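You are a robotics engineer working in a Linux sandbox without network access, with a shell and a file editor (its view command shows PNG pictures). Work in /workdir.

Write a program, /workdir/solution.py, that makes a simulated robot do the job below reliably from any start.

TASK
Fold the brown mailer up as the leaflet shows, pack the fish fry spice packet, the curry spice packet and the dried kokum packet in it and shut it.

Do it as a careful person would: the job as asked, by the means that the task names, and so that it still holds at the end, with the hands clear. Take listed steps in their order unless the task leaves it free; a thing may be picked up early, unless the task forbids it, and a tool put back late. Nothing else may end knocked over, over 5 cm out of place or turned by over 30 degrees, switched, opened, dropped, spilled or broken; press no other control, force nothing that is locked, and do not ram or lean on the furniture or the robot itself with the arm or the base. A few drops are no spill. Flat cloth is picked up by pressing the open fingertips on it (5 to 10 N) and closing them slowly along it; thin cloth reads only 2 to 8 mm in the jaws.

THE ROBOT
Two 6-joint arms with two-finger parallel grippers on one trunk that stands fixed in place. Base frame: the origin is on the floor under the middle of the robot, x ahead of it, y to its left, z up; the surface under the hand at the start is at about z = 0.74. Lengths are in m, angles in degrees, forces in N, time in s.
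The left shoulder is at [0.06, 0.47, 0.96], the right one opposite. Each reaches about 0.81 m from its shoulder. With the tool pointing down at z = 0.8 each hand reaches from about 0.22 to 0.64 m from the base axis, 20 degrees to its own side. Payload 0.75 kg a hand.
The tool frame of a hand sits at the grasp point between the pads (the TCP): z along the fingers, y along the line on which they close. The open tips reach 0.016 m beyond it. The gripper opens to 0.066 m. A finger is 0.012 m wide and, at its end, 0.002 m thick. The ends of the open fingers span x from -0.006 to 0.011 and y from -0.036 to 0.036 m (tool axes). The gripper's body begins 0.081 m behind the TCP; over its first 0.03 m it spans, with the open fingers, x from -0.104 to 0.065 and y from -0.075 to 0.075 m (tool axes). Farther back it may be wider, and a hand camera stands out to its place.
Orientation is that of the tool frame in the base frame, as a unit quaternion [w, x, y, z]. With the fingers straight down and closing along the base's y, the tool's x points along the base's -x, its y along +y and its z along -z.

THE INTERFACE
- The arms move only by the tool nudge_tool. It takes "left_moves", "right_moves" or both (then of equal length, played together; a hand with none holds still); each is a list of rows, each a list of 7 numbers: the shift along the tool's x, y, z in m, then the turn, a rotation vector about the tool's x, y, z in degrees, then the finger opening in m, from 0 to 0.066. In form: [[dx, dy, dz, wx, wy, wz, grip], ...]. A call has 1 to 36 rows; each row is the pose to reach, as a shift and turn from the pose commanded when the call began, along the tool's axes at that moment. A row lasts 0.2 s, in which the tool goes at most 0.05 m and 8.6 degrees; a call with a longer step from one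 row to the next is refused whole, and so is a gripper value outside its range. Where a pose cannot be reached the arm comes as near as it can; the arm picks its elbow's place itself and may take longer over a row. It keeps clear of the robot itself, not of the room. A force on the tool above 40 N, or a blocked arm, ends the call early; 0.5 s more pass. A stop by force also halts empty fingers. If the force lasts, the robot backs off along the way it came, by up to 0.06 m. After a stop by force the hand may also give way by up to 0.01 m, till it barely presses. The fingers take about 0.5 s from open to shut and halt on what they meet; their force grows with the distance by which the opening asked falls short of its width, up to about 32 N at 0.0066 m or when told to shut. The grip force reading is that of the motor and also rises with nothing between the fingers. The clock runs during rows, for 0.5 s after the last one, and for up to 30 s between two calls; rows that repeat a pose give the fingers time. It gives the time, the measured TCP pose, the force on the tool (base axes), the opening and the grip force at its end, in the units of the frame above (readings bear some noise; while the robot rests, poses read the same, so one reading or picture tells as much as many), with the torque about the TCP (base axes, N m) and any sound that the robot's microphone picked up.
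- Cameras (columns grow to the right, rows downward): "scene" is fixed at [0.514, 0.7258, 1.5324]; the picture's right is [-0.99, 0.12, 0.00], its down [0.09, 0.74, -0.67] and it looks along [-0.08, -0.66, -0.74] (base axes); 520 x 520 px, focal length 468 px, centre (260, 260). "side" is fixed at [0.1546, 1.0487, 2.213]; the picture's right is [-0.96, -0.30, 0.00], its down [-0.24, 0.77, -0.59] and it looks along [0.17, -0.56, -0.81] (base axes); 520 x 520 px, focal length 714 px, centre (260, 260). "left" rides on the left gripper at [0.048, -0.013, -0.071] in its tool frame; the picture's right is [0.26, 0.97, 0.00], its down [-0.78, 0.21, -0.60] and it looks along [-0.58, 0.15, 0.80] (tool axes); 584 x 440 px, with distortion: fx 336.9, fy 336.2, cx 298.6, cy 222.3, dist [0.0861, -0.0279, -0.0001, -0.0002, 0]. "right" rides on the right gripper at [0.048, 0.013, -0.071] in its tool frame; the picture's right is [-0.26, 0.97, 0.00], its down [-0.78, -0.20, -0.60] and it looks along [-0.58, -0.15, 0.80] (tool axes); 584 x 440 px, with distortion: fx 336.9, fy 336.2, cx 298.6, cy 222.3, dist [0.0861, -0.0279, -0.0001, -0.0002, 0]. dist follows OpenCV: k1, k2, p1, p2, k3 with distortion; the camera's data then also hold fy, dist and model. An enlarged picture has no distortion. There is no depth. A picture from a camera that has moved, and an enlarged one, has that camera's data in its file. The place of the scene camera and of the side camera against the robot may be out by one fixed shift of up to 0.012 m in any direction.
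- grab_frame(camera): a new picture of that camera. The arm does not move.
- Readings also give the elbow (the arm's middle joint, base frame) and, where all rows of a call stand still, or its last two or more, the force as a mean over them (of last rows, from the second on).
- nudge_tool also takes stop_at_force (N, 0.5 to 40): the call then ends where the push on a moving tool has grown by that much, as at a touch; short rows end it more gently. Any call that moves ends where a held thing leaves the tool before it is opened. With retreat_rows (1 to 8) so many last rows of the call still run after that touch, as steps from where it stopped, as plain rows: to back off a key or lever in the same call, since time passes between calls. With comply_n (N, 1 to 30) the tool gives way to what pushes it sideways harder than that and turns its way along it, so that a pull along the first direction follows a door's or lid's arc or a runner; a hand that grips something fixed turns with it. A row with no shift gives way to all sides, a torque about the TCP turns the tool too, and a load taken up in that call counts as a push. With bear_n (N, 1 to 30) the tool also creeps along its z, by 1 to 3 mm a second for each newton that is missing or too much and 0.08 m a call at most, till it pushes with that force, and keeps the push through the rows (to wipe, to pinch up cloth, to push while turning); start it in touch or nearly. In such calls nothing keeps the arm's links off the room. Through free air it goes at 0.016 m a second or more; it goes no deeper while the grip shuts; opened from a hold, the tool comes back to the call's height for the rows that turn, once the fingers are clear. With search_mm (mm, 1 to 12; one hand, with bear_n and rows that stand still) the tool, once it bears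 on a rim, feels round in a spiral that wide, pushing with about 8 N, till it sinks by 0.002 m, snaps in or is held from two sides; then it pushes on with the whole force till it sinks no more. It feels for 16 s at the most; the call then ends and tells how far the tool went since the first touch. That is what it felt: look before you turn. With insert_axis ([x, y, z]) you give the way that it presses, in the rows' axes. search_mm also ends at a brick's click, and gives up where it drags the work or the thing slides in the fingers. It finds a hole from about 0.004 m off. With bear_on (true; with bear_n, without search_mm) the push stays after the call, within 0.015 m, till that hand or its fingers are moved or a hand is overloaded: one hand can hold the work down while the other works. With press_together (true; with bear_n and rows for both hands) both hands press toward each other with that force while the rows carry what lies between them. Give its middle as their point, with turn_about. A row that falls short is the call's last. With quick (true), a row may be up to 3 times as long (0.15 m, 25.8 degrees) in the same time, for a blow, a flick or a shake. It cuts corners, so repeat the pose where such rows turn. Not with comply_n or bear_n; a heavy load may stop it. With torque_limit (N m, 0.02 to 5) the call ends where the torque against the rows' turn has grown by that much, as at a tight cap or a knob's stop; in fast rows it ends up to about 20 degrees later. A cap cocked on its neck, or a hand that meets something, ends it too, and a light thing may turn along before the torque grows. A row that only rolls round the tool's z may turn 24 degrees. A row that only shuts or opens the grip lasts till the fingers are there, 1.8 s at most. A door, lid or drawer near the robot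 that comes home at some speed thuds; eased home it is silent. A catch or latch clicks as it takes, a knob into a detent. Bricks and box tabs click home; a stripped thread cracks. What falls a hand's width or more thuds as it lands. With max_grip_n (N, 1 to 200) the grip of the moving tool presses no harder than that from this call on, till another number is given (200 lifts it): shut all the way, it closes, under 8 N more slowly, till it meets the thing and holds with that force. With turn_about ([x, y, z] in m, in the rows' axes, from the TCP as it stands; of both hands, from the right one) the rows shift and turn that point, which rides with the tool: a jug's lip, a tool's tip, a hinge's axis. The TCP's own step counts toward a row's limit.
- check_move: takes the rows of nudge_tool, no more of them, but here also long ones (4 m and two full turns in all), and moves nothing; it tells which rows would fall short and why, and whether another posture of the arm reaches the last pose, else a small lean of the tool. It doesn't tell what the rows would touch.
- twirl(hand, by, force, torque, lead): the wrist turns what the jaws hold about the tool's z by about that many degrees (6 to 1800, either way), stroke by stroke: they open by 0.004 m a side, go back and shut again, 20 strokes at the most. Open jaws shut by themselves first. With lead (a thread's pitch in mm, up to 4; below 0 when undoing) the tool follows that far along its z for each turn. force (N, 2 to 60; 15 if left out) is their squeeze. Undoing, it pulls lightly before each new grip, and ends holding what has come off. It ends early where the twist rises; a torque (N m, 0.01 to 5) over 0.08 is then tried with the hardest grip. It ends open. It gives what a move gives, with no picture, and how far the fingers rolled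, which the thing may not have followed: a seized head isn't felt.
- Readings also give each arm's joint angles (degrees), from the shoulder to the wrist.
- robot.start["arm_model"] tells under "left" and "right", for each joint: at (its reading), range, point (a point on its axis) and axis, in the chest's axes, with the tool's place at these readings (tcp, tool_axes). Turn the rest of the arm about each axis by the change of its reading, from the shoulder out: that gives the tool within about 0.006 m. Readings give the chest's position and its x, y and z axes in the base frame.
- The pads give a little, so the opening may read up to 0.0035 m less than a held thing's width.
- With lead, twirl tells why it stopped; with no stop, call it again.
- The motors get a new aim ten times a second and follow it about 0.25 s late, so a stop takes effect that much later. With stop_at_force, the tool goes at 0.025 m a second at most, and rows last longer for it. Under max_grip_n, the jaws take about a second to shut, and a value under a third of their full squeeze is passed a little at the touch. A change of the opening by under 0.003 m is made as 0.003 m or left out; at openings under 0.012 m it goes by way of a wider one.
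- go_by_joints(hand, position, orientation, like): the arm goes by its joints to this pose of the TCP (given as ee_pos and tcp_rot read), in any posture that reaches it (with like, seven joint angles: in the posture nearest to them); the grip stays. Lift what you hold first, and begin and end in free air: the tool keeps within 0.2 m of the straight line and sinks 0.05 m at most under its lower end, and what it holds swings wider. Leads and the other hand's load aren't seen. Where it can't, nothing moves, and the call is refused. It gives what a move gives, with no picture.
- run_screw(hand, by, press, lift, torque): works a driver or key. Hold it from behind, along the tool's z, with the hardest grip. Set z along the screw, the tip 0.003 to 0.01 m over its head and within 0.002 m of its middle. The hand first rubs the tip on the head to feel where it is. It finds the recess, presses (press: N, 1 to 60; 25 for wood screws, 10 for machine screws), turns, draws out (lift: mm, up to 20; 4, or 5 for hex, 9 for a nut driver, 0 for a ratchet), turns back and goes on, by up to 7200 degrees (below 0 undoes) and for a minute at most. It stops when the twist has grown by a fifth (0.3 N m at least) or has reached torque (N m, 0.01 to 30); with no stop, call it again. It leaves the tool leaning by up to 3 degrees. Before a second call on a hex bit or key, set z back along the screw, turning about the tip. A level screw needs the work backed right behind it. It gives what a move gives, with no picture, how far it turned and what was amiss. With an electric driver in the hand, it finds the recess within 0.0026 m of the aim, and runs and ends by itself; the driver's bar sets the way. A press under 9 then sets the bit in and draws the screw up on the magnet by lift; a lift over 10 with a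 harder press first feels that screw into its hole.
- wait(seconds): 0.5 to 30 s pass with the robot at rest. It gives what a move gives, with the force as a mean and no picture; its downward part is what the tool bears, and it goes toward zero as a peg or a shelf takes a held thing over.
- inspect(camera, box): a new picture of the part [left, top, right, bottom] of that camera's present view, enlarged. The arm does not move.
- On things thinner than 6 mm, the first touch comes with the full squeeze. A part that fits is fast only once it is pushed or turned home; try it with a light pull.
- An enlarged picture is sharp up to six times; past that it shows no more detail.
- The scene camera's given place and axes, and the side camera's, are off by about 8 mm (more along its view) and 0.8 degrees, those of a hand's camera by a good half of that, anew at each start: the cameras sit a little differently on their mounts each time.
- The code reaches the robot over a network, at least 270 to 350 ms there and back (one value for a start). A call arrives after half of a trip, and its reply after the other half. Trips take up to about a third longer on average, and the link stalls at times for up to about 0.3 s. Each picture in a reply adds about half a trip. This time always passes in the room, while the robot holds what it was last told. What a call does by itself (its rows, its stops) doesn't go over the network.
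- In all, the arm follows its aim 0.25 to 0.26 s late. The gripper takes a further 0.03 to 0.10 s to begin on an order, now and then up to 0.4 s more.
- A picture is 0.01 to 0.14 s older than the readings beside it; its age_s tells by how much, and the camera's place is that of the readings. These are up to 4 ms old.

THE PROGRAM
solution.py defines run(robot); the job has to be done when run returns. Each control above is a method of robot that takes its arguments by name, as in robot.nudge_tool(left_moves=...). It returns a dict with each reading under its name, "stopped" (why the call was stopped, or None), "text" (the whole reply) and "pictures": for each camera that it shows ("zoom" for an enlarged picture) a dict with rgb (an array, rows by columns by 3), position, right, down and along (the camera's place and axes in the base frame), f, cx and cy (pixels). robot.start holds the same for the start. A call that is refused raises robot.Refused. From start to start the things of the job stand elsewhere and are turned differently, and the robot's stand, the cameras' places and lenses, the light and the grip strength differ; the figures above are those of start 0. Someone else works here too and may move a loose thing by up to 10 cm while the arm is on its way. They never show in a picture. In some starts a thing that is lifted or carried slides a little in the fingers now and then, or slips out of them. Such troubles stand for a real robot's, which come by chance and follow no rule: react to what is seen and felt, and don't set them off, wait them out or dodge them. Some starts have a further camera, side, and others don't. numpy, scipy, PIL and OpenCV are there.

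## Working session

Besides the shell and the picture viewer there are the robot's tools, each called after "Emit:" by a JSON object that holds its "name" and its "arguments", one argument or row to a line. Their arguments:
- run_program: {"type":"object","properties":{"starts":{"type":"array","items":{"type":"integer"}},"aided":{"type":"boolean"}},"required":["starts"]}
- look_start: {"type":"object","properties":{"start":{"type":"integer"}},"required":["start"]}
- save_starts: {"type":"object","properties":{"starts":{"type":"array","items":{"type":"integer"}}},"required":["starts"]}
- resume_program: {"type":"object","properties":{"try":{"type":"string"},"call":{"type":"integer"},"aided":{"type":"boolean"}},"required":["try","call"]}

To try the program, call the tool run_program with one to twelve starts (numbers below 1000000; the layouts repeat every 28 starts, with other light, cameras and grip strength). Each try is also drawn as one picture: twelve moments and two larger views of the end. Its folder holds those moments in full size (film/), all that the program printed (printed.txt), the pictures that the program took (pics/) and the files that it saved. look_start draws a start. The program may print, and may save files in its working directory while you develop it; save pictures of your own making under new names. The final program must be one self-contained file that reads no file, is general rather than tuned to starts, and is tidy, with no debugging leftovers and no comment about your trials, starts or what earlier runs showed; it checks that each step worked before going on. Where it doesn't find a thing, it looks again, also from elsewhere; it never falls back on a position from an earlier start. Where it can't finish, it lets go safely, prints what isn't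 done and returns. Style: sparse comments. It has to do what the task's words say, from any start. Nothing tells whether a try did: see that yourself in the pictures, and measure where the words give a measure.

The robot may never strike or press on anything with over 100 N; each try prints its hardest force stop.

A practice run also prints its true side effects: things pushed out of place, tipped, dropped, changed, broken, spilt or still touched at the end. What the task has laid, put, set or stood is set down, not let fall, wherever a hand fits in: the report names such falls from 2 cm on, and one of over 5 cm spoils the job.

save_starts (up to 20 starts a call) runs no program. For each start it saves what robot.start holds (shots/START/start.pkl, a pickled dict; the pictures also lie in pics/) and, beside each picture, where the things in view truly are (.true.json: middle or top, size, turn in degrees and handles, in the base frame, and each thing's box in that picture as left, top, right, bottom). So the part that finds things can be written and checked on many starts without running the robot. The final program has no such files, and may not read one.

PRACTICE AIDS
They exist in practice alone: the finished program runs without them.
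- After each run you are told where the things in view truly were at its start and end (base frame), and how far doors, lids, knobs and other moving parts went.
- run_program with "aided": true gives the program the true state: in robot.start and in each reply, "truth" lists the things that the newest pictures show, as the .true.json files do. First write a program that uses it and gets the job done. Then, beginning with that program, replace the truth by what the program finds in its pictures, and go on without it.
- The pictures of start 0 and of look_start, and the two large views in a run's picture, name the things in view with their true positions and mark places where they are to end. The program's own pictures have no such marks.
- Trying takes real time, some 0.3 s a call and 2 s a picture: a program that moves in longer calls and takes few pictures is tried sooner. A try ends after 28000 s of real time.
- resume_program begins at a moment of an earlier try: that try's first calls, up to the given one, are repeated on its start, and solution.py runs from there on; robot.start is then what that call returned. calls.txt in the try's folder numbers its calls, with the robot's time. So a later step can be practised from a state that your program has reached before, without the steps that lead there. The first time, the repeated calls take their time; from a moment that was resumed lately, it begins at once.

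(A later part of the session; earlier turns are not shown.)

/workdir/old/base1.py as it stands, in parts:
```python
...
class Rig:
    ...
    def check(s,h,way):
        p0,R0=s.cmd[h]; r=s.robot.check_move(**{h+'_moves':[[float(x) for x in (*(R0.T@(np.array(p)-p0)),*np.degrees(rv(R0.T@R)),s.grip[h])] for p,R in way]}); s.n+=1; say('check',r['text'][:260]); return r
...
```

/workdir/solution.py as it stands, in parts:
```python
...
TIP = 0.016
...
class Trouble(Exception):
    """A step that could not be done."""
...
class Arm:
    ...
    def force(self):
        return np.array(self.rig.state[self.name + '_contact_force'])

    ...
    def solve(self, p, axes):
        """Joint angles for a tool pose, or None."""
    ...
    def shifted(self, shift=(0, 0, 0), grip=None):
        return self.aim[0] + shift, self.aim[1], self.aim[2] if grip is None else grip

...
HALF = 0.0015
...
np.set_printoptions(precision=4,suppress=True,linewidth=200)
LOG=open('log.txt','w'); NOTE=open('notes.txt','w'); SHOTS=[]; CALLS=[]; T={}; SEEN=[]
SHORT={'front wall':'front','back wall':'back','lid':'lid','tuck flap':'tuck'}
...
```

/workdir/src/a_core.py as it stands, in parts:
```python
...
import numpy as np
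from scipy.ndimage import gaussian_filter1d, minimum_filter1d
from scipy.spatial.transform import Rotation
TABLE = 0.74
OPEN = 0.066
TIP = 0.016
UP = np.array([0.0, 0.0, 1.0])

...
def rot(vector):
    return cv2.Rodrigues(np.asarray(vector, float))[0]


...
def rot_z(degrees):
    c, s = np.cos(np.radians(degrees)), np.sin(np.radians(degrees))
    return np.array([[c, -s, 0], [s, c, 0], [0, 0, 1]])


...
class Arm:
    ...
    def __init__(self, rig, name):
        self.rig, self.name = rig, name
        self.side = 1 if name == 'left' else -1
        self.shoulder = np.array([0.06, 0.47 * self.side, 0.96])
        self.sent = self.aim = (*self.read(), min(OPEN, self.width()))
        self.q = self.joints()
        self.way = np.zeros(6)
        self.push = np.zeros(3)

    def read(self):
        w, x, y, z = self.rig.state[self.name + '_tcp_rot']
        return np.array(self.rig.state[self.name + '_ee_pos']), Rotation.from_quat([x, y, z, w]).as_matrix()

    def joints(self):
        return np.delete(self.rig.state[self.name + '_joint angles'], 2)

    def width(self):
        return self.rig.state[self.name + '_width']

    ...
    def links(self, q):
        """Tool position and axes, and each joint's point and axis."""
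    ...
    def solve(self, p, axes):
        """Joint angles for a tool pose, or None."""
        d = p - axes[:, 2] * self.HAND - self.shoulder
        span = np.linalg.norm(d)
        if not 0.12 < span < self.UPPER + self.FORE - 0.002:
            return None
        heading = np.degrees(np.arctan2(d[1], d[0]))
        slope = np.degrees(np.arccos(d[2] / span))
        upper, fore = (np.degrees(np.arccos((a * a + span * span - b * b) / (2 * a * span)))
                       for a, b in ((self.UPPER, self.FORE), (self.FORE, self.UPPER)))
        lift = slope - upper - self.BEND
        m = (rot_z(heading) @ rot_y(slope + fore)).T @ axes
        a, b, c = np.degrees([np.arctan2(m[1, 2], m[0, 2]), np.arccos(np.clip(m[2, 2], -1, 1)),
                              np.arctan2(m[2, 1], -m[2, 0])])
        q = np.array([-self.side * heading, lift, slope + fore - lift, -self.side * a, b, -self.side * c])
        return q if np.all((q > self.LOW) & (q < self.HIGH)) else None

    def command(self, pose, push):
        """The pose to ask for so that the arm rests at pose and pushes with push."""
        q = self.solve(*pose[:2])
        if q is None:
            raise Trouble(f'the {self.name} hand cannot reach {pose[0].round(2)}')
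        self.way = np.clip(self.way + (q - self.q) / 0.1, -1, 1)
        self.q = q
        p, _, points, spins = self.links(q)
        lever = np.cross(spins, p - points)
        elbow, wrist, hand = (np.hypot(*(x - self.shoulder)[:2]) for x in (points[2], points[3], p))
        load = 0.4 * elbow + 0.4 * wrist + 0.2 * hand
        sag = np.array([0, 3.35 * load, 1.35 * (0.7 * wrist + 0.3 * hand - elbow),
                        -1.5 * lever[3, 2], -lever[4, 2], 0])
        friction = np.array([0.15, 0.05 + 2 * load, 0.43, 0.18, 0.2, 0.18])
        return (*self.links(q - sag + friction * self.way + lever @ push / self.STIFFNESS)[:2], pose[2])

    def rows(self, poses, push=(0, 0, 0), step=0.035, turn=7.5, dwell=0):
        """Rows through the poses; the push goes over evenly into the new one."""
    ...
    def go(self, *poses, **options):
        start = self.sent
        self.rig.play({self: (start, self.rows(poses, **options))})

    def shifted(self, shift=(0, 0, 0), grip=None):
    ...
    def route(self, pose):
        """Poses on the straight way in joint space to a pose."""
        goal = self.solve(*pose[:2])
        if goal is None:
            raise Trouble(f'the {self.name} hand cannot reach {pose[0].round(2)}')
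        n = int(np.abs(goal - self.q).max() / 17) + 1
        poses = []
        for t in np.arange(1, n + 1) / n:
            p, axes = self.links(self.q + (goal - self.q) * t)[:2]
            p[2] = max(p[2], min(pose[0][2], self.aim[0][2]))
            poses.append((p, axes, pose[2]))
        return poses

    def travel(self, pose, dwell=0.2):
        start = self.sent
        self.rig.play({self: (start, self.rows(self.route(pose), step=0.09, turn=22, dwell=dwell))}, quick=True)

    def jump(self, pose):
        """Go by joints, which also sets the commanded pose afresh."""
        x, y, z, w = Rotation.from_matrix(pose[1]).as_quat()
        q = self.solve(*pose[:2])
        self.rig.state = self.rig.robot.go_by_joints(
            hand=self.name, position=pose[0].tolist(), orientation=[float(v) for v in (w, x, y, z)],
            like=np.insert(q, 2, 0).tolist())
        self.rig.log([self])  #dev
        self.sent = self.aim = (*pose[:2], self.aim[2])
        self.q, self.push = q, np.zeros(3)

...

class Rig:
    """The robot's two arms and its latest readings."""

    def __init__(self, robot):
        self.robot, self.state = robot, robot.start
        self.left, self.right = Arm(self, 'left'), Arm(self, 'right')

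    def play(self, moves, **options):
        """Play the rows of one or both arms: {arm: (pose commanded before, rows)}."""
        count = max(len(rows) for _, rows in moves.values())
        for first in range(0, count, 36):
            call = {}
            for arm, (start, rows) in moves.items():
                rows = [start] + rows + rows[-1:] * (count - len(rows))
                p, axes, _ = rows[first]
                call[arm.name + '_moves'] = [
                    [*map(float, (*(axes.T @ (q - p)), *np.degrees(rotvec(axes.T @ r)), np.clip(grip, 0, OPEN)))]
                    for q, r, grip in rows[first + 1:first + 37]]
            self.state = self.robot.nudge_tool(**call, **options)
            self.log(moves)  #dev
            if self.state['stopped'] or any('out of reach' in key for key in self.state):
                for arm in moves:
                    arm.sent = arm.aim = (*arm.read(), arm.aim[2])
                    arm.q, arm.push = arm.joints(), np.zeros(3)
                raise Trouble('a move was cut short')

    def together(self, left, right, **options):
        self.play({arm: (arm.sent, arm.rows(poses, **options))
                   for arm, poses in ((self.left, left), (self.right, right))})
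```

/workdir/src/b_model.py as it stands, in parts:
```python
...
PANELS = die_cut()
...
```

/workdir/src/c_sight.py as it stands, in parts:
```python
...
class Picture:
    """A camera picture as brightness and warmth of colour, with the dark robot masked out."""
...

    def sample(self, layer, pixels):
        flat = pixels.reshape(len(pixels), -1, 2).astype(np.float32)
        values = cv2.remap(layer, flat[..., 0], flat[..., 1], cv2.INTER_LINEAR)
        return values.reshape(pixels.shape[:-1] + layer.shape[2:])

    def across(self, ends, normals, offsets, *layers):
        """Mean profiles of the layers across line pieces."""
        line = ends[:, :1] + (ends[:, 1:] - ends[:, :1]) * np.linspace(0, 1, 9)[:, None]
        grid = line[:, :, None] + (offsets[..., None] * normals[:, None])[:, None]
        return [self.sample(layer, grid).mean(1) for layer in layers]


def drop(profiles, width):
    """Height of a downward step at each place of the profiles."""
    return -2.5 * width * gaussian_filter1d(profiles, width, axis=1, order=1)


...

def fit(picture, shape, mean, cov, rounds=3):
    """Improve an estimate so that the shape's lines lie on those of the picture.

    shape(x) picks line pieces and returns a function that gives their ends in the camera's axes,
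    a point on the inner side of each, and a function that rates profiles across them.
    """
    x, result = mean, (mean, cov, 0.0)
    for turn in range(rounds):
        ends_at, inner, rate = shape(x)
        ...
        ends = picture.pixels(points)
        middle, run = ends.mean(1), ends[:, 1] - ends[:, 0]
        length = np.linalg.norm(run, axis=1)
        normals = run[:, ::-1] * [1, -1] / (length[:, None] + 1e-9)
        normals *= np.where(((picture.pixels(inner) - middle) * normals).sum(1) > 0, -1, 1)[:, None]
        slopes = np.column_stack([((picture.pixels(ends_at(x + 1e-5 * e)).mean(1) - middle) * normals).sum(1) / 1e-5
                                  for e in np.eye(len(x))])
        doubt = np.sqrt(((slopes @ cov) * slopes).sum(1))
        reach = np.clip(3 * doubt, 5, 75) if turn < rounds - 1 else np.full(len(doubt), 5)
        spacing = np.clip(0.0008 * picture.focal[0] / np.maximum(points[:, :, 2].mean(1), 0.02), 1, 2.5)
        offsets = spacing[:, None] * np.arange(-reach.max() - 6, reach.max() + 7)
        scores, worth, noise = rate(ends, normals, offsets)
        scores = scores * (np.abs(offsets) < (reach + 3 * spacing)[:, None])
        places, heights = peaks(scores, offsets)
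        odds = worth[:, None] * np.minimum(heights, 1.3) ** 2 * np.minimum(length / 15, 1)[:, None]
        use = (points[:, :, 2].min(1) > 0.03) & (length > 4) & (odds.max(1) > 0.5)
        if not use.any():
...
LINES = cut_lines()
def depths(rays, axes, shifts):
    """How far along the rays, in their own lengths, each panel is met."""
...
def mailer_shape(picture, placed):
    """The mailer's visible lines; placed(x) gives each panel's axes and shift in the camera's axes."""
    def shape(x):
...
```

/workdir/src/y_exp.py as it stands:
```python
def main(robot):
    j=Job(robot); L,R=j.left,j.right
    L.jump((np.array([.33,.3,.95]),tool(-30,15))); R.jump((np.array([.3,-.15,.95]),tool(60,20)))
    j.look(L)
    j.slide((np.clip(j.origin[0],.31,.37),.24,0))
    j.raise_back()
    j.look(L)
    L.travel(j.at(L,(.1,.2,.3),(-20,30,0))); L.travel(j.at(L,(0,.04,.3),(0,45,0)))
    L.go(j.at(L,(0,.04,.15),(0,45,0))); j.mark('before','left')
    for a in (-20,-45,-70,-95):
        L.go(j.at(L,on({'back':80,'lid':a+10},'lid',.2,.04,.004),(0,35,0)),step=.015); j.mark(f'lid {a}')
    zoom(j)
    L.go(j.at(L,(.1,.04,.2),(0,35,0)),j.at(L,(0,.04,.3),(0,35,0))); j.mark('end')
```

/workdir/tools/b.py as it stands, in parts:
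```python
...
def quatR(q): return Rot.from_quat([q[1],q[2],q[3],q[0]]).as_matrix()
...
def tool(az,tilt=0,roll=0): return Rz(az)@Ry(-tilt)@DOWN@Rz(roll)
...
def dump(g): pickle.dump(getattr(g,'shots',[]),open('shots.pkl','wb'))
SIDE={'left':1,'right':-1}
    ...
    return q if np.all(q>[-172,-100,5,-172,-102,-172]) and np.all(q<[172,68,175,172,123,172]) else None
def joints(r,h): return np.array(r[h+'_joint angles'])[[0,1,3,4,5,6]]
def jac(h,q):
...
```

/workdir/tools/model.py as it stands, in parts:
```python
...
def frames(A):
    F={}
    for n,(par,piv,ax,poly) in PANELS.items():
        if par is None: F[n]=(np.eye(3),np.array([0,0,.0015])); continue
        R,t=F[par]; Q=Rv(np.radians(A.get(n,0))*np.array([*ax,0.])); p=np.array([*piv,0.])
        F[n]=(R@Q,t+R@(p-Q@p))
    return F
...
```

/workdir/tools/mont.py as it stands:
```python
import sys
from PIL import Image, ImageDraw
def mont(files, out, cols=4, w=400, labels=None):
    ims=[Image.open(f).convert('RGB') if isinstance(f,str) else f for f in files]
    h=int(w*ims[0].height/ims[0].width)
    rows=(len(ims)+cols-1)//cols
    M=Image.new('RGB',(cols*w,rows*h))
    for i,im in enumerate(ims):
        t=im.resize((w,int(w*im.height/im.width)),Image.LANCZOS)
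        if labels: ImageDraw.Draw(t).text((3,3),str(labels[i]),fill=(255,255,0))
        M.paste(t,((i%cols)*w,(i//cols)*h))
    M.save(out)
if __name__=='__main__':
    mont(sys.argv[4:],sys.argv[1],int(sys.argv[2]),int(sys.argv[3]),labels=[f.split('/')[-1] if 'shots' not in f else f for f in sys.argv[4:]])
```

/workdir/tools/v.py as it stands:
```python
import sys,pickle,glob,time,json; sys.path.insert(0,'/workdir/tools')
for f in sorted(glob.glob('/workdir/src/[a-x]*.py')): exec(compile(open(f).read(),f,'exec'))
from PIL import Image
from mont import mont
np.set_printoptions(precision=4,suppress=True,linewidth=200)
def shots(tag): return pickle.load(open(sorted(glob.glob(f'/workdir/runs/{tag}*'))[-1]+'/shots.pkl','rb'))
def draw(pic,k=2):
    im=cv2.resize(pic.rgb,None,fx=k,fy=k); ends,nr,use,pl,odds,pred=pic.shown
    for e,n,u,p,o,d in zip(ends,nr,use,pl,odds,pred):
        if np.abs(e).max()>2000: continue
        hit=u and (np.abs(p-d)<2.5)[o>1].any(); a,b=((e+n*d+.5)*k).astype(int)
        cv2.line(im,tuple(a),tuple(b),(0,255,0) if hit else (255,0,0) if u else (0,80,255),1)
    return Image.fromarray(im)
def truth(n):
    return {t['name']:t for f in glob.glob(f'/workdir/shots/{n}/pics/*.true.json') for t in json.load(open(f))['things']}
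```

```bash
cd /workdir; python3 - <<'E'
import re
s=open('src/a_core.py').read()
s=s.replace("TIP = 0.016\n","TIP = np.array([0.0028, 0, 0.016])\n")
s=s.replace('''        self.sent = self.aim = (*self.read(), min(OPEN, self.width()))
        self.q = self.joints()
        self.way = np.zeros(6)
        self.push = np.zeros(3)

    def read(self):
        w, x, y, z = self.rig.state[self.name + '_tcp_rot']
        return np.array(self.rig.state[self.name + '_ee_pos']), Rotation.from_quat([x, y, z, w]).as_matrix()
''','''        self.error = np.zeros(9)
        self.way = np.zeros(6)
        self.reset(min(OPEN, self.width()))

    def reset(self, grip):
        self.sent, self.aim = (*self.reading(), grip), (*self.read(), grip)
        self.q = self.strained = self.joints()
        self.push = np.zeros(3)

    def reading(self):
        w, x, y, z = self.rig.state[self.name + '_tcp_rot']
        return np.array(self.rig.state[self.name + '_ee_pos']), Rotation.from_quat([x, y, z, w]).as_matrix()

    def read(self, error=None):
        """Where the tool truly is, given the errors of the six joint readings and of the shoulder's place."""
        error = self.error if error is None else error
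        p, axes = self.reading()
        (a, plain), (b, true) = self.links(self.joints())[:2], self.links(self.joints() + error[:6])[:2]
        return p + b - a + error[6:], true @ plain.T @ axes
''')
s=s.replace('''        """Joint angles for a tool pose, or None."""
        d = p - axes[:, 2]''','''        """Joint readings for a true tool pose, or None."""
        d = p - self.error[6:] - axes[:, 2]''')
s=s.replace('''-self.side * a, b, -self.side * c])
''','''-self.side * a, b, -self.side * c])
        q -= self.error[:6]
''')
s=s.replace('''        self.way = np.clip(self.way + (q - self.q) / 0.1, -1, 1)
        self.q = q
        p, _, points, spins = self.links(q)
        lever = np.cross(spins, p - points)
''','''        p, _, points, spins = self.links(q)
        lever = np.cross(spins, p - points)
        strained = q + lever @ push / self.STIFFNESS
        self.way = np.clip(self.way + (strained - self.strained) / 0.1, -1, 1)
        self.q, self.strained = q, strained
''')
s=s.replace("self.links(q - sag + friction * self.way + lever @ push / self.STIFFNESS)","self.links(strained - sag + friction * self.way)")
s=s.replace('''            p, axes = self.links(self.q + (goal - self.q) * t)[:2]
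            p[2] = max(p[2], min(pose[0][2], self.aim[0][2]))
''','''            p, axes = self.links(self.q + (goal - self.q) * t + self.error[:6])[:2]
            p += self.error[6:]
            p[2] = max(p[2], min(pose[0][2], self.aim[0][2]))
''')
a=s.index('    def jump(self'); b=s.index('class Rig:')
s=s[:a].rstrip()+'\n\n\n'+s[b:]
s=s.replace('''                    arm.sent = arm.aim = (*arm.read(), arm.aim[2])
                    arm.q, arm.push = arm.joints(), np.zeros(3)
''','''                    arm.reset(arm.aim[2])
''')
a=s.index('    def together(self')
s=s[:a]+'''    def go(self, paths, **options):
        """Move one or both arms through their poses: {arm: poses}."""
        self.play({arm: (arm.sent, arm.rows(poses, **options)) for arm, poses in paths.items()})

    def travel(self, goals):
        """Move one or both arms quickly through free air: {arm: pose}."""
        self.play({arm: (arm.sent, arm.rows(arm.route(pose), step=0.09, turn=22, dwell=0.2))
                   for arm, pose in goals.items()}, quick=True)
'''
s=s.replace('''        start = self.sent
        self.rig.play({self: (start, self.rows(poses, **options))})
''','''        self.rig.go({self: poses}, **options)
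''')
s=s.replace('''    def travel(self, pose, dwell=0.2):
        start = self.sent
        self.rig.play({self: (start, self.rows(self.route(pose), step=0.09, turn=22, dwell=dwell))}, quick=True)
''','''    def travel(self, pose):
        self.rig.travel({self: pose})
''')
open('src/a_core.py','w').write(s)

s=open('src/c_sight.py').read()
s=s.replace("def fit(picture, shape, mean, cov, rounds=3):","def fit(picture, shape, mean, cov, limit=60, rounds=3):").replace("np.clip(3 * doubt, 5, 75)","np.clip(3 * doubt, 5, limit)")
s=s.replace('''    def sample(self, layer, pixels):''','''    def hide(self, points):
        """Mask out a solid whose corners are given in the camera's axes."""
        hull = cv2.convexHull(self.pixels(points).round().astype(np.int32))
        cv2.fillConvexPoly(self.free, hull, 0)
        cv2.polylines(self.free, [hull], True, 0, 7)

    def sample(self, layer, pixels):''')
s+='''

def finger_edge(side, front, outer, back):
    """Point on one of an open finger's four long edges, so far back from its tip, in the tool's axes."""
    return [0.0075 + 0.215 * back if front else -0.002 - 0.346 * back,
            side * (0.0357 + 0.4 * back if outer else 0.033 + 0.092 * back), 0.016 - back]


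def finger_shape(picture, seen):
    """The outline of the open fingers; seen(x, points) takes points from the tool's axes to the camera's."""
    ends = []
    for side in (1, -1):
        ends += [[finger_edge(side, edge, edge, back + step) for step in (0.001, 0.008)]
                 for edge in (True, False) for back in (0, 0.008, 0.016, 0.024)]
        ends += [[(x + step, side * 0.033, 0.016) for step in (0, 0.0038)] for x in (-0.001, 0.0028)]
    ends = np.array(ends)
    back = 0.02 - ends[:, :, 2].mean(1)
    inner = np.column_stack([np.full(len(ends), 0.003), np.sign(ends[:, 0, 1]) * (0.034 + 0.2 * back), 0.016 - back])

    def rate(pixels, normals, offsets):
        light, = picture.across(pixels, normals, offsets, picture.light)
        within = ((pixels > 3) & (pixels < np.array(picture.light.shape[::-1]) - 4)).all((1, 2))
        return -drop(light, 1.0) / 0.7 * within[:, None], np.full(len(light), 60), np.full(len(light), 0.8)

    return lambda x: (lambda y: seen(y, ends), seen(x, inner), rate)


def find_blank(picture, place, axes):
    """The place and turn at which the flat blank's outline best matches a picture."""
    cell, first = 0.004, np.array([-0.2, -0.5])
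    grid = np.stack(np.meshgrid(*(a + cell * np.arange(330) for a in first), [TABLE], indexing='ij'), -1)[:, :, 0]
    local = (grid - place) @ axes
    pixels = picture.pixels(local)
    warm = cv2.GaussianBlur(picture.sample(picture.warm, pixels), (0, 0), 1.5)
    free = cv2.erode(picture.sample(picture.free, pixels), np.ones((5, 5))) * (local[..., 2] > 0.1)
    slope = np.stack(np.gradient(warm), -1)
    slope *= (free / np.maximum(np.linalg.norm(slope, axis=-1), 0.025))[..., None]
    slope = cv2.GaussianBlur(slope, (0, 0), 1)
    _, ends, out, crease = LINES
    flat = [np.array(a) for a in zip(*frames({}).values())]
    bare = ~crease & np.isinf(depths(ends.mean(1) + out * 0.004 - UP, flat[0], flat[1] - UP).min(0))
    best = (-np.inf, None)
    for yaw in range(-75, 76, 3):
        scores = np.zeros((170, 170))
        for point, normal in zip(ends.mean(1)[bare] @ rot_z(yaw).T, out[bare] @ rot_z(yaw).T):
            i, j = 80 + np.round(point[:2] / cell).astype(int)
            scores -= slope[i:i + 170, j:j + 170] @ normal[:2]
        if scores.max() > best[0]:
            best = (scores.max(), [*(first + cell * (80 + np.array(np.unravel_index(scores.argmax(), scores.shape)))), yaw])
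    return best[1]


class Scene:
    """One joint estimate of the arms' and cameras' errors, the mailer's place and its creases' angles."""

    CREASES = list(PANELS)[1:]
    ARM = [0.4, 0.4, 0.5, 2.5, 2.5, 2.5] + [0.0025] * 3 + [0.005] * 3 + [0.005] * 3
    JITTER = [0.0006] * 3 + [0.002] * 3
    POSE = slice(30, 33)

    def __init__(self, rig):
        self.rig = rig
        self.cov = np.diag(self.ARM * 2 + [1, 1, 90] + [0.2] * len(self.CREASES)) ** 2
        self.x = np.zeros(len(self.cov))
        self.mounted = set()

    @property
    def pose(self):
        return self.x[self.POSE].copy()

    @property
    def angles(self):
        return dict(zip(self.CREASES, self.x[33:]))

    def assume(self, index, value, doubt):
        self.x[index] = value
        self.cov[index] = self.cov[:, index] = 0
        self.cov[index, index] = doubt ** 2

    def expect(self, doubt, **angles):
        for name, angle in angles.items():
            self.assume(33 + self.CREASES.index(name), angle, doubt)

    def expect_pose(self, pose=None, shift=0.006, turn=2.5):
        for i, (value, doubt) in enumerate(zip(self.pose if pose is None else pose, (shift, shift, turn))):
            self.assume(30 + i, value, doubt)

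    def camera(self, arm, picture):
        """Functions of the estimate: the camera's place and axes in the tool's frame and in the room."""
        p, axes = arm.reading()
        place, turned = axes.T @ (picture.place - p), axes.T @ picture.axes
        first = 0 if arm.side > 0 else 15

        def on_tool(x):
            return place + x[first + 9:first + 12], rot(x[first + 12:first + 15]) @ turned

        def in_room(x):
            (p, axes), (c, view) = arm.read(x[first:first + 9]), on_tool(x)
            jitter = np.r_[x[len(self.x):], np.zeros(6)]
            return p + axes @ c + jitter[:3], rot(jitter[3:6]) @ axes @ view

        return on_tool, in_room

    def snap(self, arm):
        """Take a picture with the fingers open; the first ones also show how the camera sits on the hand."""
        picture = Picture(self.rig.robot.grab_frame(camera=arm.name)['pictures'][arm.name])
        on_tool, in_room = self.camera(arm, picture)

        def seen(x, points):
            place, axes = on_tool(x)
            return (points - place) @ axes

        if arm not in self.mounted:
            x, cov, score = fit(picture, finger_shape(picture, seen), self.x, self.cov)
            note(f'fingers {score:.0f}')  #dev
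            if score > 25:
                self.x, self.cov = x, cov
                self.mounted.add(arm)
        for side in (1, -1):
            picture.hide(seen(self.x, np.array([finger_edge(side, front, outer, back) for front in (True, False)
                                                for outer in (True, False) for back in (0, 0.055)])))
        return picture, in_room

    def look(self, arm, search=False, needed=15):
        """Fit the mailer to a new picture from this hand, and tell whether it was made out."""
        picture, in_room = self.snap(arm)
        if search:
            self.expect_pose(find_blank(picture, *in_room(self.x)), 0.03, 4)

        def placed(x):
            place, axes = in_room(x)
            turn, origin = rot_z(x[32]), np.array([x[30], x[31], TABLE])
            turns, shifts = map(np.array, zip(*frames(dict(zip(self.CREASES, x[33:]))).values()))
            return axes.T @ turn @ turns, (shifts @ turn.T + origin - place) @ axes

        n = len(self.x)
        BEFORE.append(dict(x=self.x.copy(), cov=self.cov.copy(), shot=len(SHOTS) - 1))  #dev
        x, cov, score = fit(picture, mailer_shape(picture, placed), np.r_[self.x, np.zeros(6)],
                            block_diag(self.cov, np.diag(self.JITTER) ** 2), 25 if search else 60)
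        self.picture, self.score = picture, score  #dev
        if score >= needed:
            self.x, self.cov = x[:n], cov[:n, :n]
            self.rig.left.error, self.rig.right.error = x[:9], x[15:24]
        self.report(arm)  #dev
        return score >= needed
'''
open('src/c_sight.py','w').write(s)
s=open('src/a_core.py').read()
s=s.replace('from scipy.ndimage','from scipy.linalg import block_diag\nfrom scipy.ndimage'); open('src/a_core.py','w').write(s)
E
cat >> tools/v.py <<'E'
BEFORE=[]; SHOTS=[]
def note(*a): pass
Scene.report=lambda s,a:None
class Replay:
    def __init__(s,state): s.start=state; s.shot=None
    def grab_frame(s,camera): return {'pictures':{camera:s.shot}}
E
cat > /tmp/t4.py <<'E'
exec(open('/workdir/tools/v.py').read())
for n in range(28):
    d=pickle.load(open(f'/workdir/shots/{n}/start.pkl','rb')); r=Replay(d); g=Rig(r); sc=Scene(g); m=truth(n)['brown mailer']; t=np.array([*m['centre'][:2],(m['yaw']+180)%180-90])
    e=max(np.abs(a.links(a.joints())[0]-a.reading()[0]).max() for a in(g.left,g.right))
    r.shot=d['pictures']['left']; t0=time.time(); sc.look(g.left,True); s1=sc.score; p1=sc.pose
    r.shot=d['pictures']['right']; sc.look(g.right)
    print(n,m['foot_top_z'][0],'fk%.1f'%(e*1e3),'%.0f %.0f'%(s1,sc.score),((p1-t)*[1e3,1e3,1]).round(),((sc.pose-t)*[1e3,1e3,1]).round(),len(sc.mounted),'%.1fs'%(time.time()-t0))
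E
python3 /tmp/t4.py | sed 's/  */ /g; s/\.\([] ]\)/\1/g' | paste - -
```

```text
0 0.74 fk0.4 167 29 [ 5 -5 -2] [ 2 -0 0] 2 0.5s	1 0.74 fk0.4 210 2 [-4 6 5] [-4 6 5] 2 0.5s
2 0.74 fk0.6 164 2 [ 3 -2 -1] [ 3 -2 -1] 2 0.5s	3 0.74 fk0.7 203 29 [-10 -10 -1] [-9 -4 2] 2 0.5s
4 0.74 fk0.4 115 16 [ 5 11 2] [ 8 10 -1] 2 0.5s	5 0.74 fk0.3 157 0 [-5 11 4] [-5 11 4] 1 0.4s
6 0.74 fk0.5 226 -1 [-8 -3 2] [-8 -3 2] 2 0.5s	7 0.74 fk0.6 127 0 [8 9 4] [8 9 4] 2 0.4s
8 0.74 fk0.5 187 4 [ 7 -3 -2] [ 7 -3 -2] 2 0.5s	9 0.74 fk0.4 113 1 [ 2 5 -0] [ 2 5 -0] 2 0.4s
10 0.74 fk0.5 164 37 [ 6 4 -2] [ 5 6 -2] 2 0.5s	11 0.74 fk0.7 186 6 [ 2 -3 -2] [ 2 -3 -2] 2 0.5s
12 0.74 fk0.7 145 5 [16 6 1] [16 6 1] 2 0.5s	13 0.74 fk0.9 86 3 [-4 2 -3] [-4 2 -3] 2 0.5s
14 0.74 fk0.4 111 25 [ 8 12 -1] [ 6 8 -1] 2 0.5s	15 0.74 fk0.3 105 0 [-9 -2 1] [-9 -2 1] 2 0.4s
16 0.74 fk0.7 124 10 [-7 -5 1] [-7 -5 1] 2 0.5s	17 0.74 fk0.6 118 35 [-2 1 0] [-1 -0 3] 2 0.5s
18 0.74 fk0.8 225 -0 [-5 -2 2] [-5 -2 2] 2 0.5s	19 0.74 fk0.8 90 0 [13 6 -1] [13 6 -1] 2 0.4s
20 0.74 fk0.6 168 12 [4 3 2] [4 3 2] 2 0.5s	21 0.74 fk0.6 170 0 [-4 -3 5] [-4 -3 5] 2 0.4s
22 0.74 fk0.6 97 11 [11 2 1] [11 2 1] 2 0.5s	23 0.74 fk0.6 154 5 [-2 -1 -3] [-2 -1 -3] 2 0.5s
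24 0.74 fk0.4 161 0 [ 6 10 2] [ 6 10 2] 2 0.4s	25 0.74 fk0.4 160 44 [11 13 -1] [10 9 -1] 2 0.5s
26 0.74 fk0.5 140 -1 [ 5 2 -1] [ 5 2 -1] 2 0.5s	27 0.74 fk0.7 82 26 [ 4 4 -4] [ 2 -4 1] 2 0.5s
```

```bash
cd /workdir; cat > src/m_steps.py <<'E'


# ---------------------------------------------------------------- the job

class Job:
    """Points and leans are given in the mailer's frame for the left hand, and are mirrored for the right."""

    def __init__(self, robot):
        self.rig = Rig(robot)
        self.left, self.right = self.rig.left, self.rig.right
        self.scene = Scene(self.rig)

    def place(self, point, pose=None):
        x, y, yaw = self.scene.pose if pose is None else pose
        return np.array([x, y, TABLE]) + rot_z(yaw) @ point

    def towards(self, arm, vector):
        return rot_z(self.scene.pose[2]) @ (np.array(vector, float) * [1, arm.side, 1])

    def at(self, arm, point, lean, grip=0.0, finger=0):
        """Pose with one fingertip, or the middle between both, at a point."""
        mirror = np.diag([1, arm.side, 1])
        axes = rot_z(self.scene.pose[2]) @ mirror @ (tool(*lean) if np.ndim(lean) == 1 else lean) @ mirror
        return self.place(mirror @ point) - axes @ (TIP + [0, arm.side * finger * grip / 2, 0]), axes, grip

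    def view(self, arm, point, heading, slant, distance):
        """Pose from which the hand's camera sees a point between the open fingers."""
        p, axes, _ = self.at(arm, point, (heading, slant - 27))
        sight = np.array([-0.455, 0.117 * arm.side, 0.883])
        return p + axes @ (TIP - sight * distance - [0.048, -0.013 * arm.side, -0.071]), axes, OPEN

    def look(self, arm, *view, **options):
        if view:
            arm.travel(self.view(arm, *view))
        return self.scene.look(arm, **options)

    def press(self, poses, force):
        """Bring hands down on what lies at their poses and keep them pressing: {arm: pose}."""
        self.rig.go({arm: [(p + UP * 0.01, *rest)] for arm, (p, *rest) in poses.items()})
        self.rig.go({arm: [pose] for arm, pose in poses.items()}, push=-UP * force, step=0.005)
        for _ in range(3):
            gaps = {arm: arm.aim[0][2] - arm.read()[0][2] for arm in poses}
            if max(map(abs, gaps.values())) < 0.0015:
                return
            self.rig.go({arm: [arm.shifted(-UP * gap)] for arm, gap in gaps.items()}, push=-UP * force)

    def hold(self, arm, point, lean, force=20):
        pose = self.at(arm, point, lean)
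        arm.travel((pose[0] + UP * 0.09, *pose[1:]))
        self.press({arm: pose}, force)

    def leave(self, *arms, height=0.1):
        self.rig.go({arm: [(arm.read()[0] + UP * z, *arm.aim[1:]) for z in (0, 0.004, height)] for arm in arms})

    def slide(self, goal, left_pins, right_pins):
        """Pin flat parts of the mailer with both hands and move it to goal (x, y, yaw)."""
        steps = np.linspace(self.scene.pose, goal, 5)
        paths = {}
        for arm, pins, axes in ((self.left, left_pins, tool(-30, 15)), (self.right, right_pins, tool(65, 35))):
            for pin in pins:
                path = [(self.place([*pin, 2 * HALF], step) - axes @ TIP, axes, 0.0) for step in steps]
                if all(p[0] > 0.25 and arm.solve(p, axes) is not None for p, _, _ in path):
                    paths[arm] = path
                    break
            else:
                raise Trouble('the mailer is out of reach')
        self.rig.travel({arm: (path[0][0] + UP * 0.09, *path[0][1:]) for arm, path in paths.items()})
        self.press({arm: path[0] for arm, path in paths.items()}, 9)
        paths = {arm: [(p + arm.read()[0] - path[0][0], *rest) for p, *rest in path] for arm, path in paths.items()}
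        way = np.array([*(steps[-1] - steps[0])[:2], 0])
        push = 2 * way / (np.linalg.norm(way) + 0.01) - 9 * UP
        self.rig.go({arm: path[1:] for arm, path in paths.items()}, push=push, step=0.018, dwell=0.2)
        self.mark('slid')  #dev
        self.leave(*paths)
        self.scene.expect_pose(goal, 0.015, 4)

    def pry(self, arm, edge, heading, length, angle, roll=-90, force=10):
        """Press an open fingertip against the free edge of a flat panel and lift it by friction."""
        lean, finger = (heading, 10, roll), -np.sign(roll)
        inward = rot_z(heading)[:, 0]
        edge = np.array([*edge, 0])
        outside = edge - inward * 0.008
        arm.travel(self.at(arm, outside + UP * 0.07, lean, OPEN, finger))
        self.press({arm: self.at(arm, outside, lean, OPEN, finger)}, 5)
        inward = self.towards(arm, inward)
        p, axes, _ = self.at(arm, edge, lean, OPEN, finger)
        p[2] = arm.read()[0][2]
        arm.go((p, axes, OPEN), push=inward * force - UP * 3, step=0.004)
        p = arm.read()[0]
        arm.aim, start, rows = (p, axes, OPEN), arm.sent, []
        for a in np.radians(np.arange(7, angle + 1, 7)):
            rows += arm.rows([(p + length * (inward * (1 - np.cos(a)) + UP * np.sin(a)), axes, OPEN)],
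                             push=force * (inward * np.cos(a) - UP * np.sin(a)))
        self.rig.play({arm: (start, rows)})
        self.mark('pried')  #dev
        arm.go(arm.shifted(-inward * 0.004), arm.shifted(-inward * 0.03 + UP * 0.01))

    def find(self):
        self.scene.expect_pose((0.35, 0.18, 0), 0.1, 30)
        self.rig.travel({self.left: self.view(self.left, (0.04, 0, 0), -35, 25, 0.42),
                         self.right: (np.array([0.3, -0.2, 1.0]), tool(45), OPEN)})
        self.look(self.left, search=True)
        self.look(self.left, (0.05, 0, 0), -80, 50, 0.3)
        self.look(self.left, (0.08, 0.03, 0), 0, 40, 0.26)
        self.left.travel(self.view(self.left, (0.05, 0, 0), -60, 45, 0.4))
        yaw = self.scene.pose[2]
        self.look(self.right, (0.03, 0.05, 0), yaw - 90, 55, 0.3)
        self.look(self.right, (0.03, 0.08, 0), yaw - 35, 45, 0.27)

    def square_up(self):
        goal = (np.clip(self.scene.pose[0], 0.31, 0.345), 0.25, 0)
        self.slide(goal, [(0.175, 0.05), (0.09, 0.07), (0, 0.14)], [(0, -0.215), (0, -0.14), (0.088, -0.12), (0, -0.07)])
        self.look(self.left, (0.08, 0.05, 0), -50, 35, 0.28)

    def by_wing(self, back, lid, wing, grip=0.0):
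        """Pose of the left hand that pinches the left wing, for these crease angles."""
        axes, shift = frames({'back': back, 'lid': lid, 'lwing': wing})['lwing']
        return self.at(self.left, axes @ [0.18, 0.12, 0] + shift, axes @ tool(-90, 90, -90), grip)

    def raise_back(self):
        arm = self.left
        self.hold(self.right, (-0.02, 0.055, 0.003), (-50, 42, 0))
        self.scene.expect_pose(None, 0.003, 1)
        self.look(arm)
        self.pry(arm, (0.182, 0.1555), -90, 0.0631, 49)
        self.scene.expect(8, lwing=20)
        self.scene.expect_pose(None, 0.003, 1)
        self.look(arm, (0.16, 0.1, 0), -40, 45, 0.2)
        p, axes, grip = self.by_wing(0, 0, 45, 0.04)
        away = self.towards(arm, (0, 0.045, 0))
        arm.travel((p + away + UP * 0.04, axes, grip))
        arm.go((p + away, axes, grip), (p, axes, grip), step=0.015)
        arm.go((p, axes, 0.0), dwell=0.4)
        self.mark('pinched')  #dev
        for angles in ((20, 7, 40), (50, 10, 30), (95, 10, 25), (55, 0, 25), (38, -15, 28), (45, -40, 30), (80, -50, 20),
                       (110, -55, 10), (130, -60, 0), (145, -62, -10)):
            arm.go(self.by_wing(*angles), step=0.02)
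            self.mark(str(angles))  #dev
        zoom(self)  #dev
        arm.go(arm.aim, dwell=6)
        self.mark('held')  #dev
        arm.go(*(self.by_wing(*angles) for angles in ((120, -55, -10), (100, -45, -10), (87, -35, -5))), step=0.02)
        arm.go(arm.shifted(grip=0.04))
        arm.go(arm.shifted(self.towards(arm, (0, 0.07, 0.03))))
        self.scene.expect(10, back=86, lid=-35, lwing=0)
        self.scene.expect_pose()
        self.leave(self.right)
        self.look(arm, (0.05, 0.03, 0.06), -60, 55, 0.3)
        zoom(self)  #dev

    STAGES = (find, square_up, raise_back)
E
cat > src/z_dev.py <<'E'
import pickle, sys, traceback, base64
np.set_printoptions(precision=4,suppress=True,linewidth=200)
LOG=open('log.txt','w'); NOTE=open('notes.txt','w'); SHOTS=[]; CALLS=[]; T={}; SEEN=[]; BEFORE=[]; CHECK={}
SHORT={'front wall':'front','back wall':'back','lid':'lid','tuck flap':'tuck'}
for _s in('left','right'): SHORT.update({f'{_s} {a}':_s[0]+b for a,b in(('front ear','fe'),('back ear','be'),('outer wall','out'),('wall top','top'),('inner wall','in'),('lid wing','wing'))})
KNOWN={'stopped','text','clock','chest position','chest axes','pictures','truth','stops so far'}
def say(*a): print(*a,file=LOG,flush=True)
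def note(*a): say('##',*a); print(*a,file=NOTE,flush=True)
def absorb(r):
    if r.get('truth'): SEEN[:]=[]
    for t in r.get('truth') or []:
        n=t['name'].replace('brown mailer ',''); n=SHORT.get(n,n); T[n]=t; SEEN.append(n)
def tangles(): return ' '.join('%s=%.0f'%(n,T[n]['now']) for n in sorted(SEEN) if abs(T[n].get('now',0))>1.5)
def tframe():
    m=T['brown mailer']; return np.array([*m['centre'][:2],TABLE]),(m['yaw']+90+90)%180-90
def tbox(): return '%.0f %.0f %.0f %.0f/%.0f'%(*(np.array(T['brown mailer']['centre'])-[0,0,.7415])*1e3,tframe()[1],T['brown mailer'].get('tilt',0)) if 'brown mailer' in SEEN else ''
class Spy:
    def __init__(s,robot): s.r=robot; s.start=robot.start; s.Refused=robot.Refused; s.last=robot.start; absorb(robot.start)
    def __getattr__(s,name):
        def call(**k):
            r=getattr(s.r,name)(**k); absorb(r); d={a:b for a,b in r.items() if a not in('pictures','text')}; d['call']=(name,k); CALLS.append(d)
            if 'left_ee_pos' in r: s.last=d
            for p in r.get('pictures',{}).values(): SHOTS.append(dict(cam=k.get('camera'),box=k.get('box'),pic=p,r={a:b for a,b in s.last.items() if a!='pictures'},n=len(CALLS),T={n:T[n] for n in SEEN}))
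            return r
        return call
def _log(s,arms):
    r=s.state
    for a in arms: say(len(CALLS),'%.0fs'%r['clock'],a.name[0],(a.read()[0]*1e3).round().astype(int),((a.read()[0]-a.aim[0])*1e3).round().astype(int),'F',a.force().round().astype(int),'w%.1f'%(a.width()*1e3),r['stopped'] or '',*[f'{k}: {v}' for k,v in r.items() if k not in KNOWN and not k.startswith(('left','right'))],'|',tbox(),tangles())
Rig.log=_log
def _mark(s,tag,cam=None):
    if cam: s.rig.robot.grab_frame(camera=cam)
    note(len(CALLS),tag,'|',tbox(),tangles())
Job.mark=_mark
def _report(s,arm):
    d=(s.pose-[*tframe()[0][:2],tframe()[1]])*[1e3,1e3,1] if 'brown mailer' in SEEN else s.pose*[1e3,1e3,1]; sd=np.sqrt(np.diag(s.cov))[33:]
    A=[f"{n}={a:.0f}"+(f"({T[n]['now']:.0f})" if n in SEEN else '')+('?'*int(e>3)) for (n,a),e in zip(s.angles.items(),sd) if abs(a)>2.5 or n in SEEN and abs(T[n]['now'])>2.5]
    note(len(CALLS),'look',arm.name[0],'%.0f'%s.score,'%.0f %.0f %.1f'%tuple(d),*A)
Scene.report=_report
def zoom(job,cam='side',size=.22):
    P=job.pics; cam=cam if cam in P else 'scene'; c=P[cam]; d=job.place([0,0,.06])-c['position']; z=d@c['along']; u=c['f']*(d@c['right'])/z+c['cx']; v=c['f']*(d@c['down'])/z+c['cy']; w=min(250,c['f']*size/z)
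    u=np.clip(u,w,520-w); v=np.clip(v,w,520-w); job.rig.robot.inspect(camera=cam,box=[int(u-w),int(v-w),int(u+w),int(v+w)])
def _plain(o): return {k:v for k,v in vars(o).items() if k not in('rig','scene','left','right','picture','mounted','robot')}
def checkpoint(j,name):
    st={k:v for k,v in j.rig.state.items() if k not in('pictures','text','truth','arm_model')}
    CHECK[name]=pickle.dumps(dict(n=len(CALLS),job=_plain(j),scene=_plain(j.scene),left=_plain(j.left),right=_plain(j.right),state=st,mounted=[a.name for a in j.scene.mounted]))
    pickle.dump(CHECK,open('check.pkl','wb')); note(len(CALLS),'%.0fs'%st['clock'],'>>',name)
def run(robot):
    try:
        spy=Spy(robot); stages=[f for f in Job.STAGES]; names=[f.__name__ for f in stages]; first=0
        if RESUME:
            c=pickle.loads(base64.b64decode(RESUME[1])); spy.start=spy.last=c['state']; j=Job(spy); first=names.index(RESUME[0]); CALLS.extend([None]*c['n'])
            for o,k in((j,'job'),(j.scene,'scene'),(j.left,'left'),(j.right,'right')): vars(o).update(c[k])
            j.scene.mounted={getattr(j,h) for h in c['mounted']}
        else: j=Job(spy); j.pics={k:{a:b for a,b in p.items() if a!='rgb'} for k,p in robot.start['pictures'].items()}
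        for f in stages[first:]:
            checkpoint(j,f.__name__)
            if f.__name__==STOP: break
            f(j)
        else: checkpoint(j,'end')
    except Exception as e:
        note('FAILED',repr(e)[:200],[(f.name,f.lineno) for f in traceback.extract_tb(e.__traceback__)][1:]); print('FAILED',repr(e)[:100])
    finally: pickle.dump(SHOTS,open('shots.pkl','wb')); pickle.dump(CALLS,open('log.pkl','wb')); pickle.dump(BEFORE,open('before.pkl','wb'))
E
rm src/y_exp.py
cat > mk.sh <<'E'
#!/usr/bin/env python3
# ./mk.sh [stop=STAGE] [from=RUNPREFIX:CHECKPOINT[:STAGE]]
import sys,glob,pickle,base64,ast
o=dict(a.split('=') for a in sys.argv[1:]); s=''.join(open(f).read() for f in sorted(glob.glob('/workdir/src/*.py'))); R=None
if 'from' in o:
    r,c,*st=o['from'].split(':'); d=sorted(glob.glob(f'/workdir/runs/{r}*'))[-1]; b=pickle.load(open(d+'/check.pkl','rb'))[c]; R=((st or [c])[0],base64.b64encode(b).decode()); print('resume',d.split('/')[-1],'call',pickle.loads(b)['n'])
s+=f'STOP={o.get("stop")!r}\nRESUME={R!r}\n'; ast.parse(s); open('/workdir/solution.py','w').write(s)
E
cat > tools/dry.py <<'E'
import sys,pickle,json,glob,os,numpy as np
sys.path.insert(0,'/workdir/tools')
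from b import *
class Fake:
    class Refused(Exception): pass
    def __init__(s,n):
        s.start=pickle.load(open(f'/workdir/shots/{n}/start.pkl','rb'))
        s.T={t['name']:t for f in glob.glob(f'/workdir/shots/{n}/pics/*.true.json') for t in json.load(open(f))['things']}
        s.c={h:(np.array(s.start[h+'_ee_pos']),quatR(s.start[h+'_tcp_rot'])) for h in SIDE}; s.w={h:.066 for h in SIDE}; s.n=0; s.t=0; s.job=None
    def rep(s):
        r=dict(s.start); s.n+=1; r['stopped']=None; r['clock']=s.t
        for h in SIDE:
            a=getattr(s.job,h); p,R,w=a.aim; x,y,z,k=Rot.from_matrix(R).as_quat()
            r[h+'_ee_pos']=list(p); r[h+'_tcp_rot']=[k,x,y,z]; r[h+'_width']=max(w,.002); r[h+'_joint angles']=list(np.insert(a.q,2,0))
        return r
    def nudge_tool(s,left_moves=None,right_moves=None,**k):
        m=left_moves or right_moves; s.t+=len(m)*.2+.85; assert len(m)<=36
        return s.rep()
    def wait(s,seconds): s.t+=seconds; return s.rep()
    def grab_frame(s,camera): s.t+=.5; return {'pictures':{camera:s.start['pictures'][camera]}}
    def inspect(s,camera,box): return s.grab_frame(camera)
def dry(n,hook=None):
    os.makedirs('/tmp/dry',exist_ok=True); os.chdir('/tmp/dry'); f=Fake(n); G={}
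    exec(compile(open('/workdir/solution.py').read(),'solution.py','exec'),G); G['RESUME']=None
    init=G['Job'].__init__
    def i2(s,r): init(s,r); f.job=s
    G['Job'].__init__=i2
    def look(s,arm,search=False,**k):
        f.t+=.8
        if search: m=f.T['brown mailer']; s.expect_pose((*m['centre'][:2],(m['yaw']+180)%180-90))
        s.cov*=1e-4
        return True
    G['Scene'].look=look; G['print']=lambda *a,**k:print(*a,**k) if 'file' in k else None
    if hook: hook(G,f)
    G['run'](f); t=open('notes.txt').read()
    return f,(t[t.find('FAILED'):].strip() if 'FAILED' in t else '')
if __name__=='__main__':
    for n in (range(28) if sys.argv[1]=='all' else map(int,sys.argv[1:])):
        f,e=dry(n)
        if e or sys.argv[1]!='all' or n==0: print(n,f.n,'calls %.0f s'%f.t,e)
E
./mk.sh; python3 tools/dry.py all
```

```text
0 14 calls 32 s FAILED Trouble('the right hand cannot reach [0.32 0.19 0.76]') [('raise_back', 722), ('hold', 650), ('press', 640), ('go', 205), ('rows', 150), ('command', 128)]
1 14 calls 33 s FAILED Trouble('the right hand cannot reach [0.32 0.19 0.76]') [('raise_back', 722), ('hold', 650), ('press', 640), ('go', 205), ('rows', 150), ('command', 128)]
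2 14 calls 32 s FAILED Trouble('the right hand cannot reach [0.32 0.19 0.76]') [('raise_back', 722), ('hold', 650), ('press', 640), ('go', 205), ('rows', 150), ('command', 128)]
3 14 calls 32 s FAILED Trouble('the right hand cannot reach [0.32 0.19 0.76]') [('raise_back', 722), ('hold', 650), ('press', 640), ('go', 205), ('rows', 150), ('command', 128)]
4 27 calls 54 s FAILED Trouble('the left hand cannot reach [0.36 0.38 0.86]') [('raise_back', 737), ('go', 155), ('go', 205), ('rows', 150), ('command', 128)]
5 14 calls 34 s FAILED Trouble('the right hand cannot reach [0.32 0.19 0.76]') [('raise_back', 722), ('hold', 650), ('press', 640), ('go', 205), ('rows', 150), ('command', 128)]
6 14 calls 33 s FAILED Trouble('the right hand cannot reach [0.32 0.19 0.76]') [('raise_back', 722), ('hold', 650), ('press', 640), ('go', 205), ('rows', 150), ('command', 128)]
7 27 calls 55 s FAILED Trouble('the left hand cannot reach [0.37 0.38 0.86]') [('raise_back', 737), ('go', 155), ('go', 205), ('rows', 150), ('command', 128)]
8 5 calls 15 s FAILED Trouble('the right hand cannot reach [0.3  0.14 0.88]') [('find', 708), ('look', 634), ('travel', 175), ('travel', 209), ('route', 164)]
9 27 calls 58 s FAILED Trouble('the left hand cannot reach [0.37 0.38 0.86]') [('raise_back', 737), ('go', 155), ('go', 205), ('rows', 150), ('command', 128)]
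10 14 calls 32 s FAILED Trouble('the right hand cannot reach [0.31 0.19 0.76]') [('raise_back', 722), ('hold', 650), ('press', 640), ('go', 205), ('rows', 150), ('command', 128)]
11 14 calls 35 s FAILED Trouble('the right hand cannot reach [0.32 0.19 0.76]') [('raise_back', 722), ('hold', 650), ('press', 640), ('go', 205), ('rows', 150), ('command', 128)]
12 27 calls 58 s FAILED Trouble('the left hand cannot reach [0.36 0.38 0.86]') [('raise_back', 737), ('go', 155), ('go', 205), ('rows', 150), ('command', 128)]
13 27 calls 56 s FAILED Trouble('the left hand cannot reach [0.36 0.38 0.86]') [('raise_back', 737), ('go', 155), ('go', 205), ('rows', 150), ('command', 128)]
14 14 calls 31 s FAILED Trouble('the right hand cannot reach [0.32 0.19 0.76]') [('raise_back', 722), ('hold', 650), ('press', 640), ('go', 205), ('rows', 150), ('command', 128)]
15 27 calls 56 s FAILED Trouble('the left hand cannot reach [0.36 0.38 0.86]') [('raise_back', 737), ('go', 155), ('go', 205), ('rows', 150), ('command', 128)]
16 27 calls 57 s FAILED Trouble('the left hand cannot reach [0.36 0.38 0.86]') [('raise_back', 737), ('go', 155), ('go', 205), ('rows', 150), ('command', 128)]
17 27 calls 54 s FAILED Trouble('the left hand cannot reach [0.36 0.38 0.86]') [('raise_back', 737), ('go', 155), ('go', 205), ('rows', 150), ('command', 128)]
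18 5 calls 14 s FAILED Trouble('the right hand cannot reach [0.4  0.14 0.88]') [('find', 708), ('look', 634), ('travel', 175), ('travel', 209), ('route', 164)]
19 27 calls 57 s FAILED Trouble('the left hand cannot reach [0.36 0.38 0.86]') [('raise_back', 737), ('go', 155), ('go', 205), ('rows', 150), ('command', 128)]
20 14 calls 32 s FAILED Trouble('the right hand cannot reach [0.32 0.19 0.76]') [('raise_back', 722), ('hold', 650), ('press', 640), ('go', 205), ('rows', 150), ('command', 128)]
21 27 calls 56 s FAILED Trouble('the left hand cannot reach [0.36 0.38 0.86]') [('raise_back', 737), ('go', 155), ('go', 205), ('rows', 150), ('command', 128)]
22 27 calls 54 s FAILED Trouble('the left hand cannot reach [0.37 0.38 0.86]') [('raise_back', 737), ('go', 155), ('go', 205), ('rows', 150), ('command', 128)]
23 5 calls 15 s FAILED Trouble('the right hand cannot reach [0.28 0.17 0.88]') [('find', 708), ('look', 634), ('travel', 175), ('travel', 209), ('route', 164)]
24 14 calls 32 s FAILED Trouble('the right hand cannot reach [0.32 0.19 0.76]') [('raise_back', 722), ('hold', 650), ('press', 640), ('go', 205), ('rows', 150), ('command', 128)]
25 14 calls 32 s FAILED Trouble('the right hand cannot reach [0.32 0.19 0.76]') [('raise_back', 722), ('hold', 650), ('press', 640), ('go', 205), ('rows', 150), ('command', 128)]
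26 27 calls 56 s FAILED Trouble('the left hand cannot reach [0.38 0.38 0.86]') [('raise_back', 737), ('go', 155), ('go', 205), ('rows', 150), ('command', 128)]
27 27 calls 55 s FAILED Trouble('the left hand cannot reach [0.36 0.38 0.86]') [('raise_back', 737), ('go', 155), ('go', 205), ('rows', 150), ('command', 128)]
```

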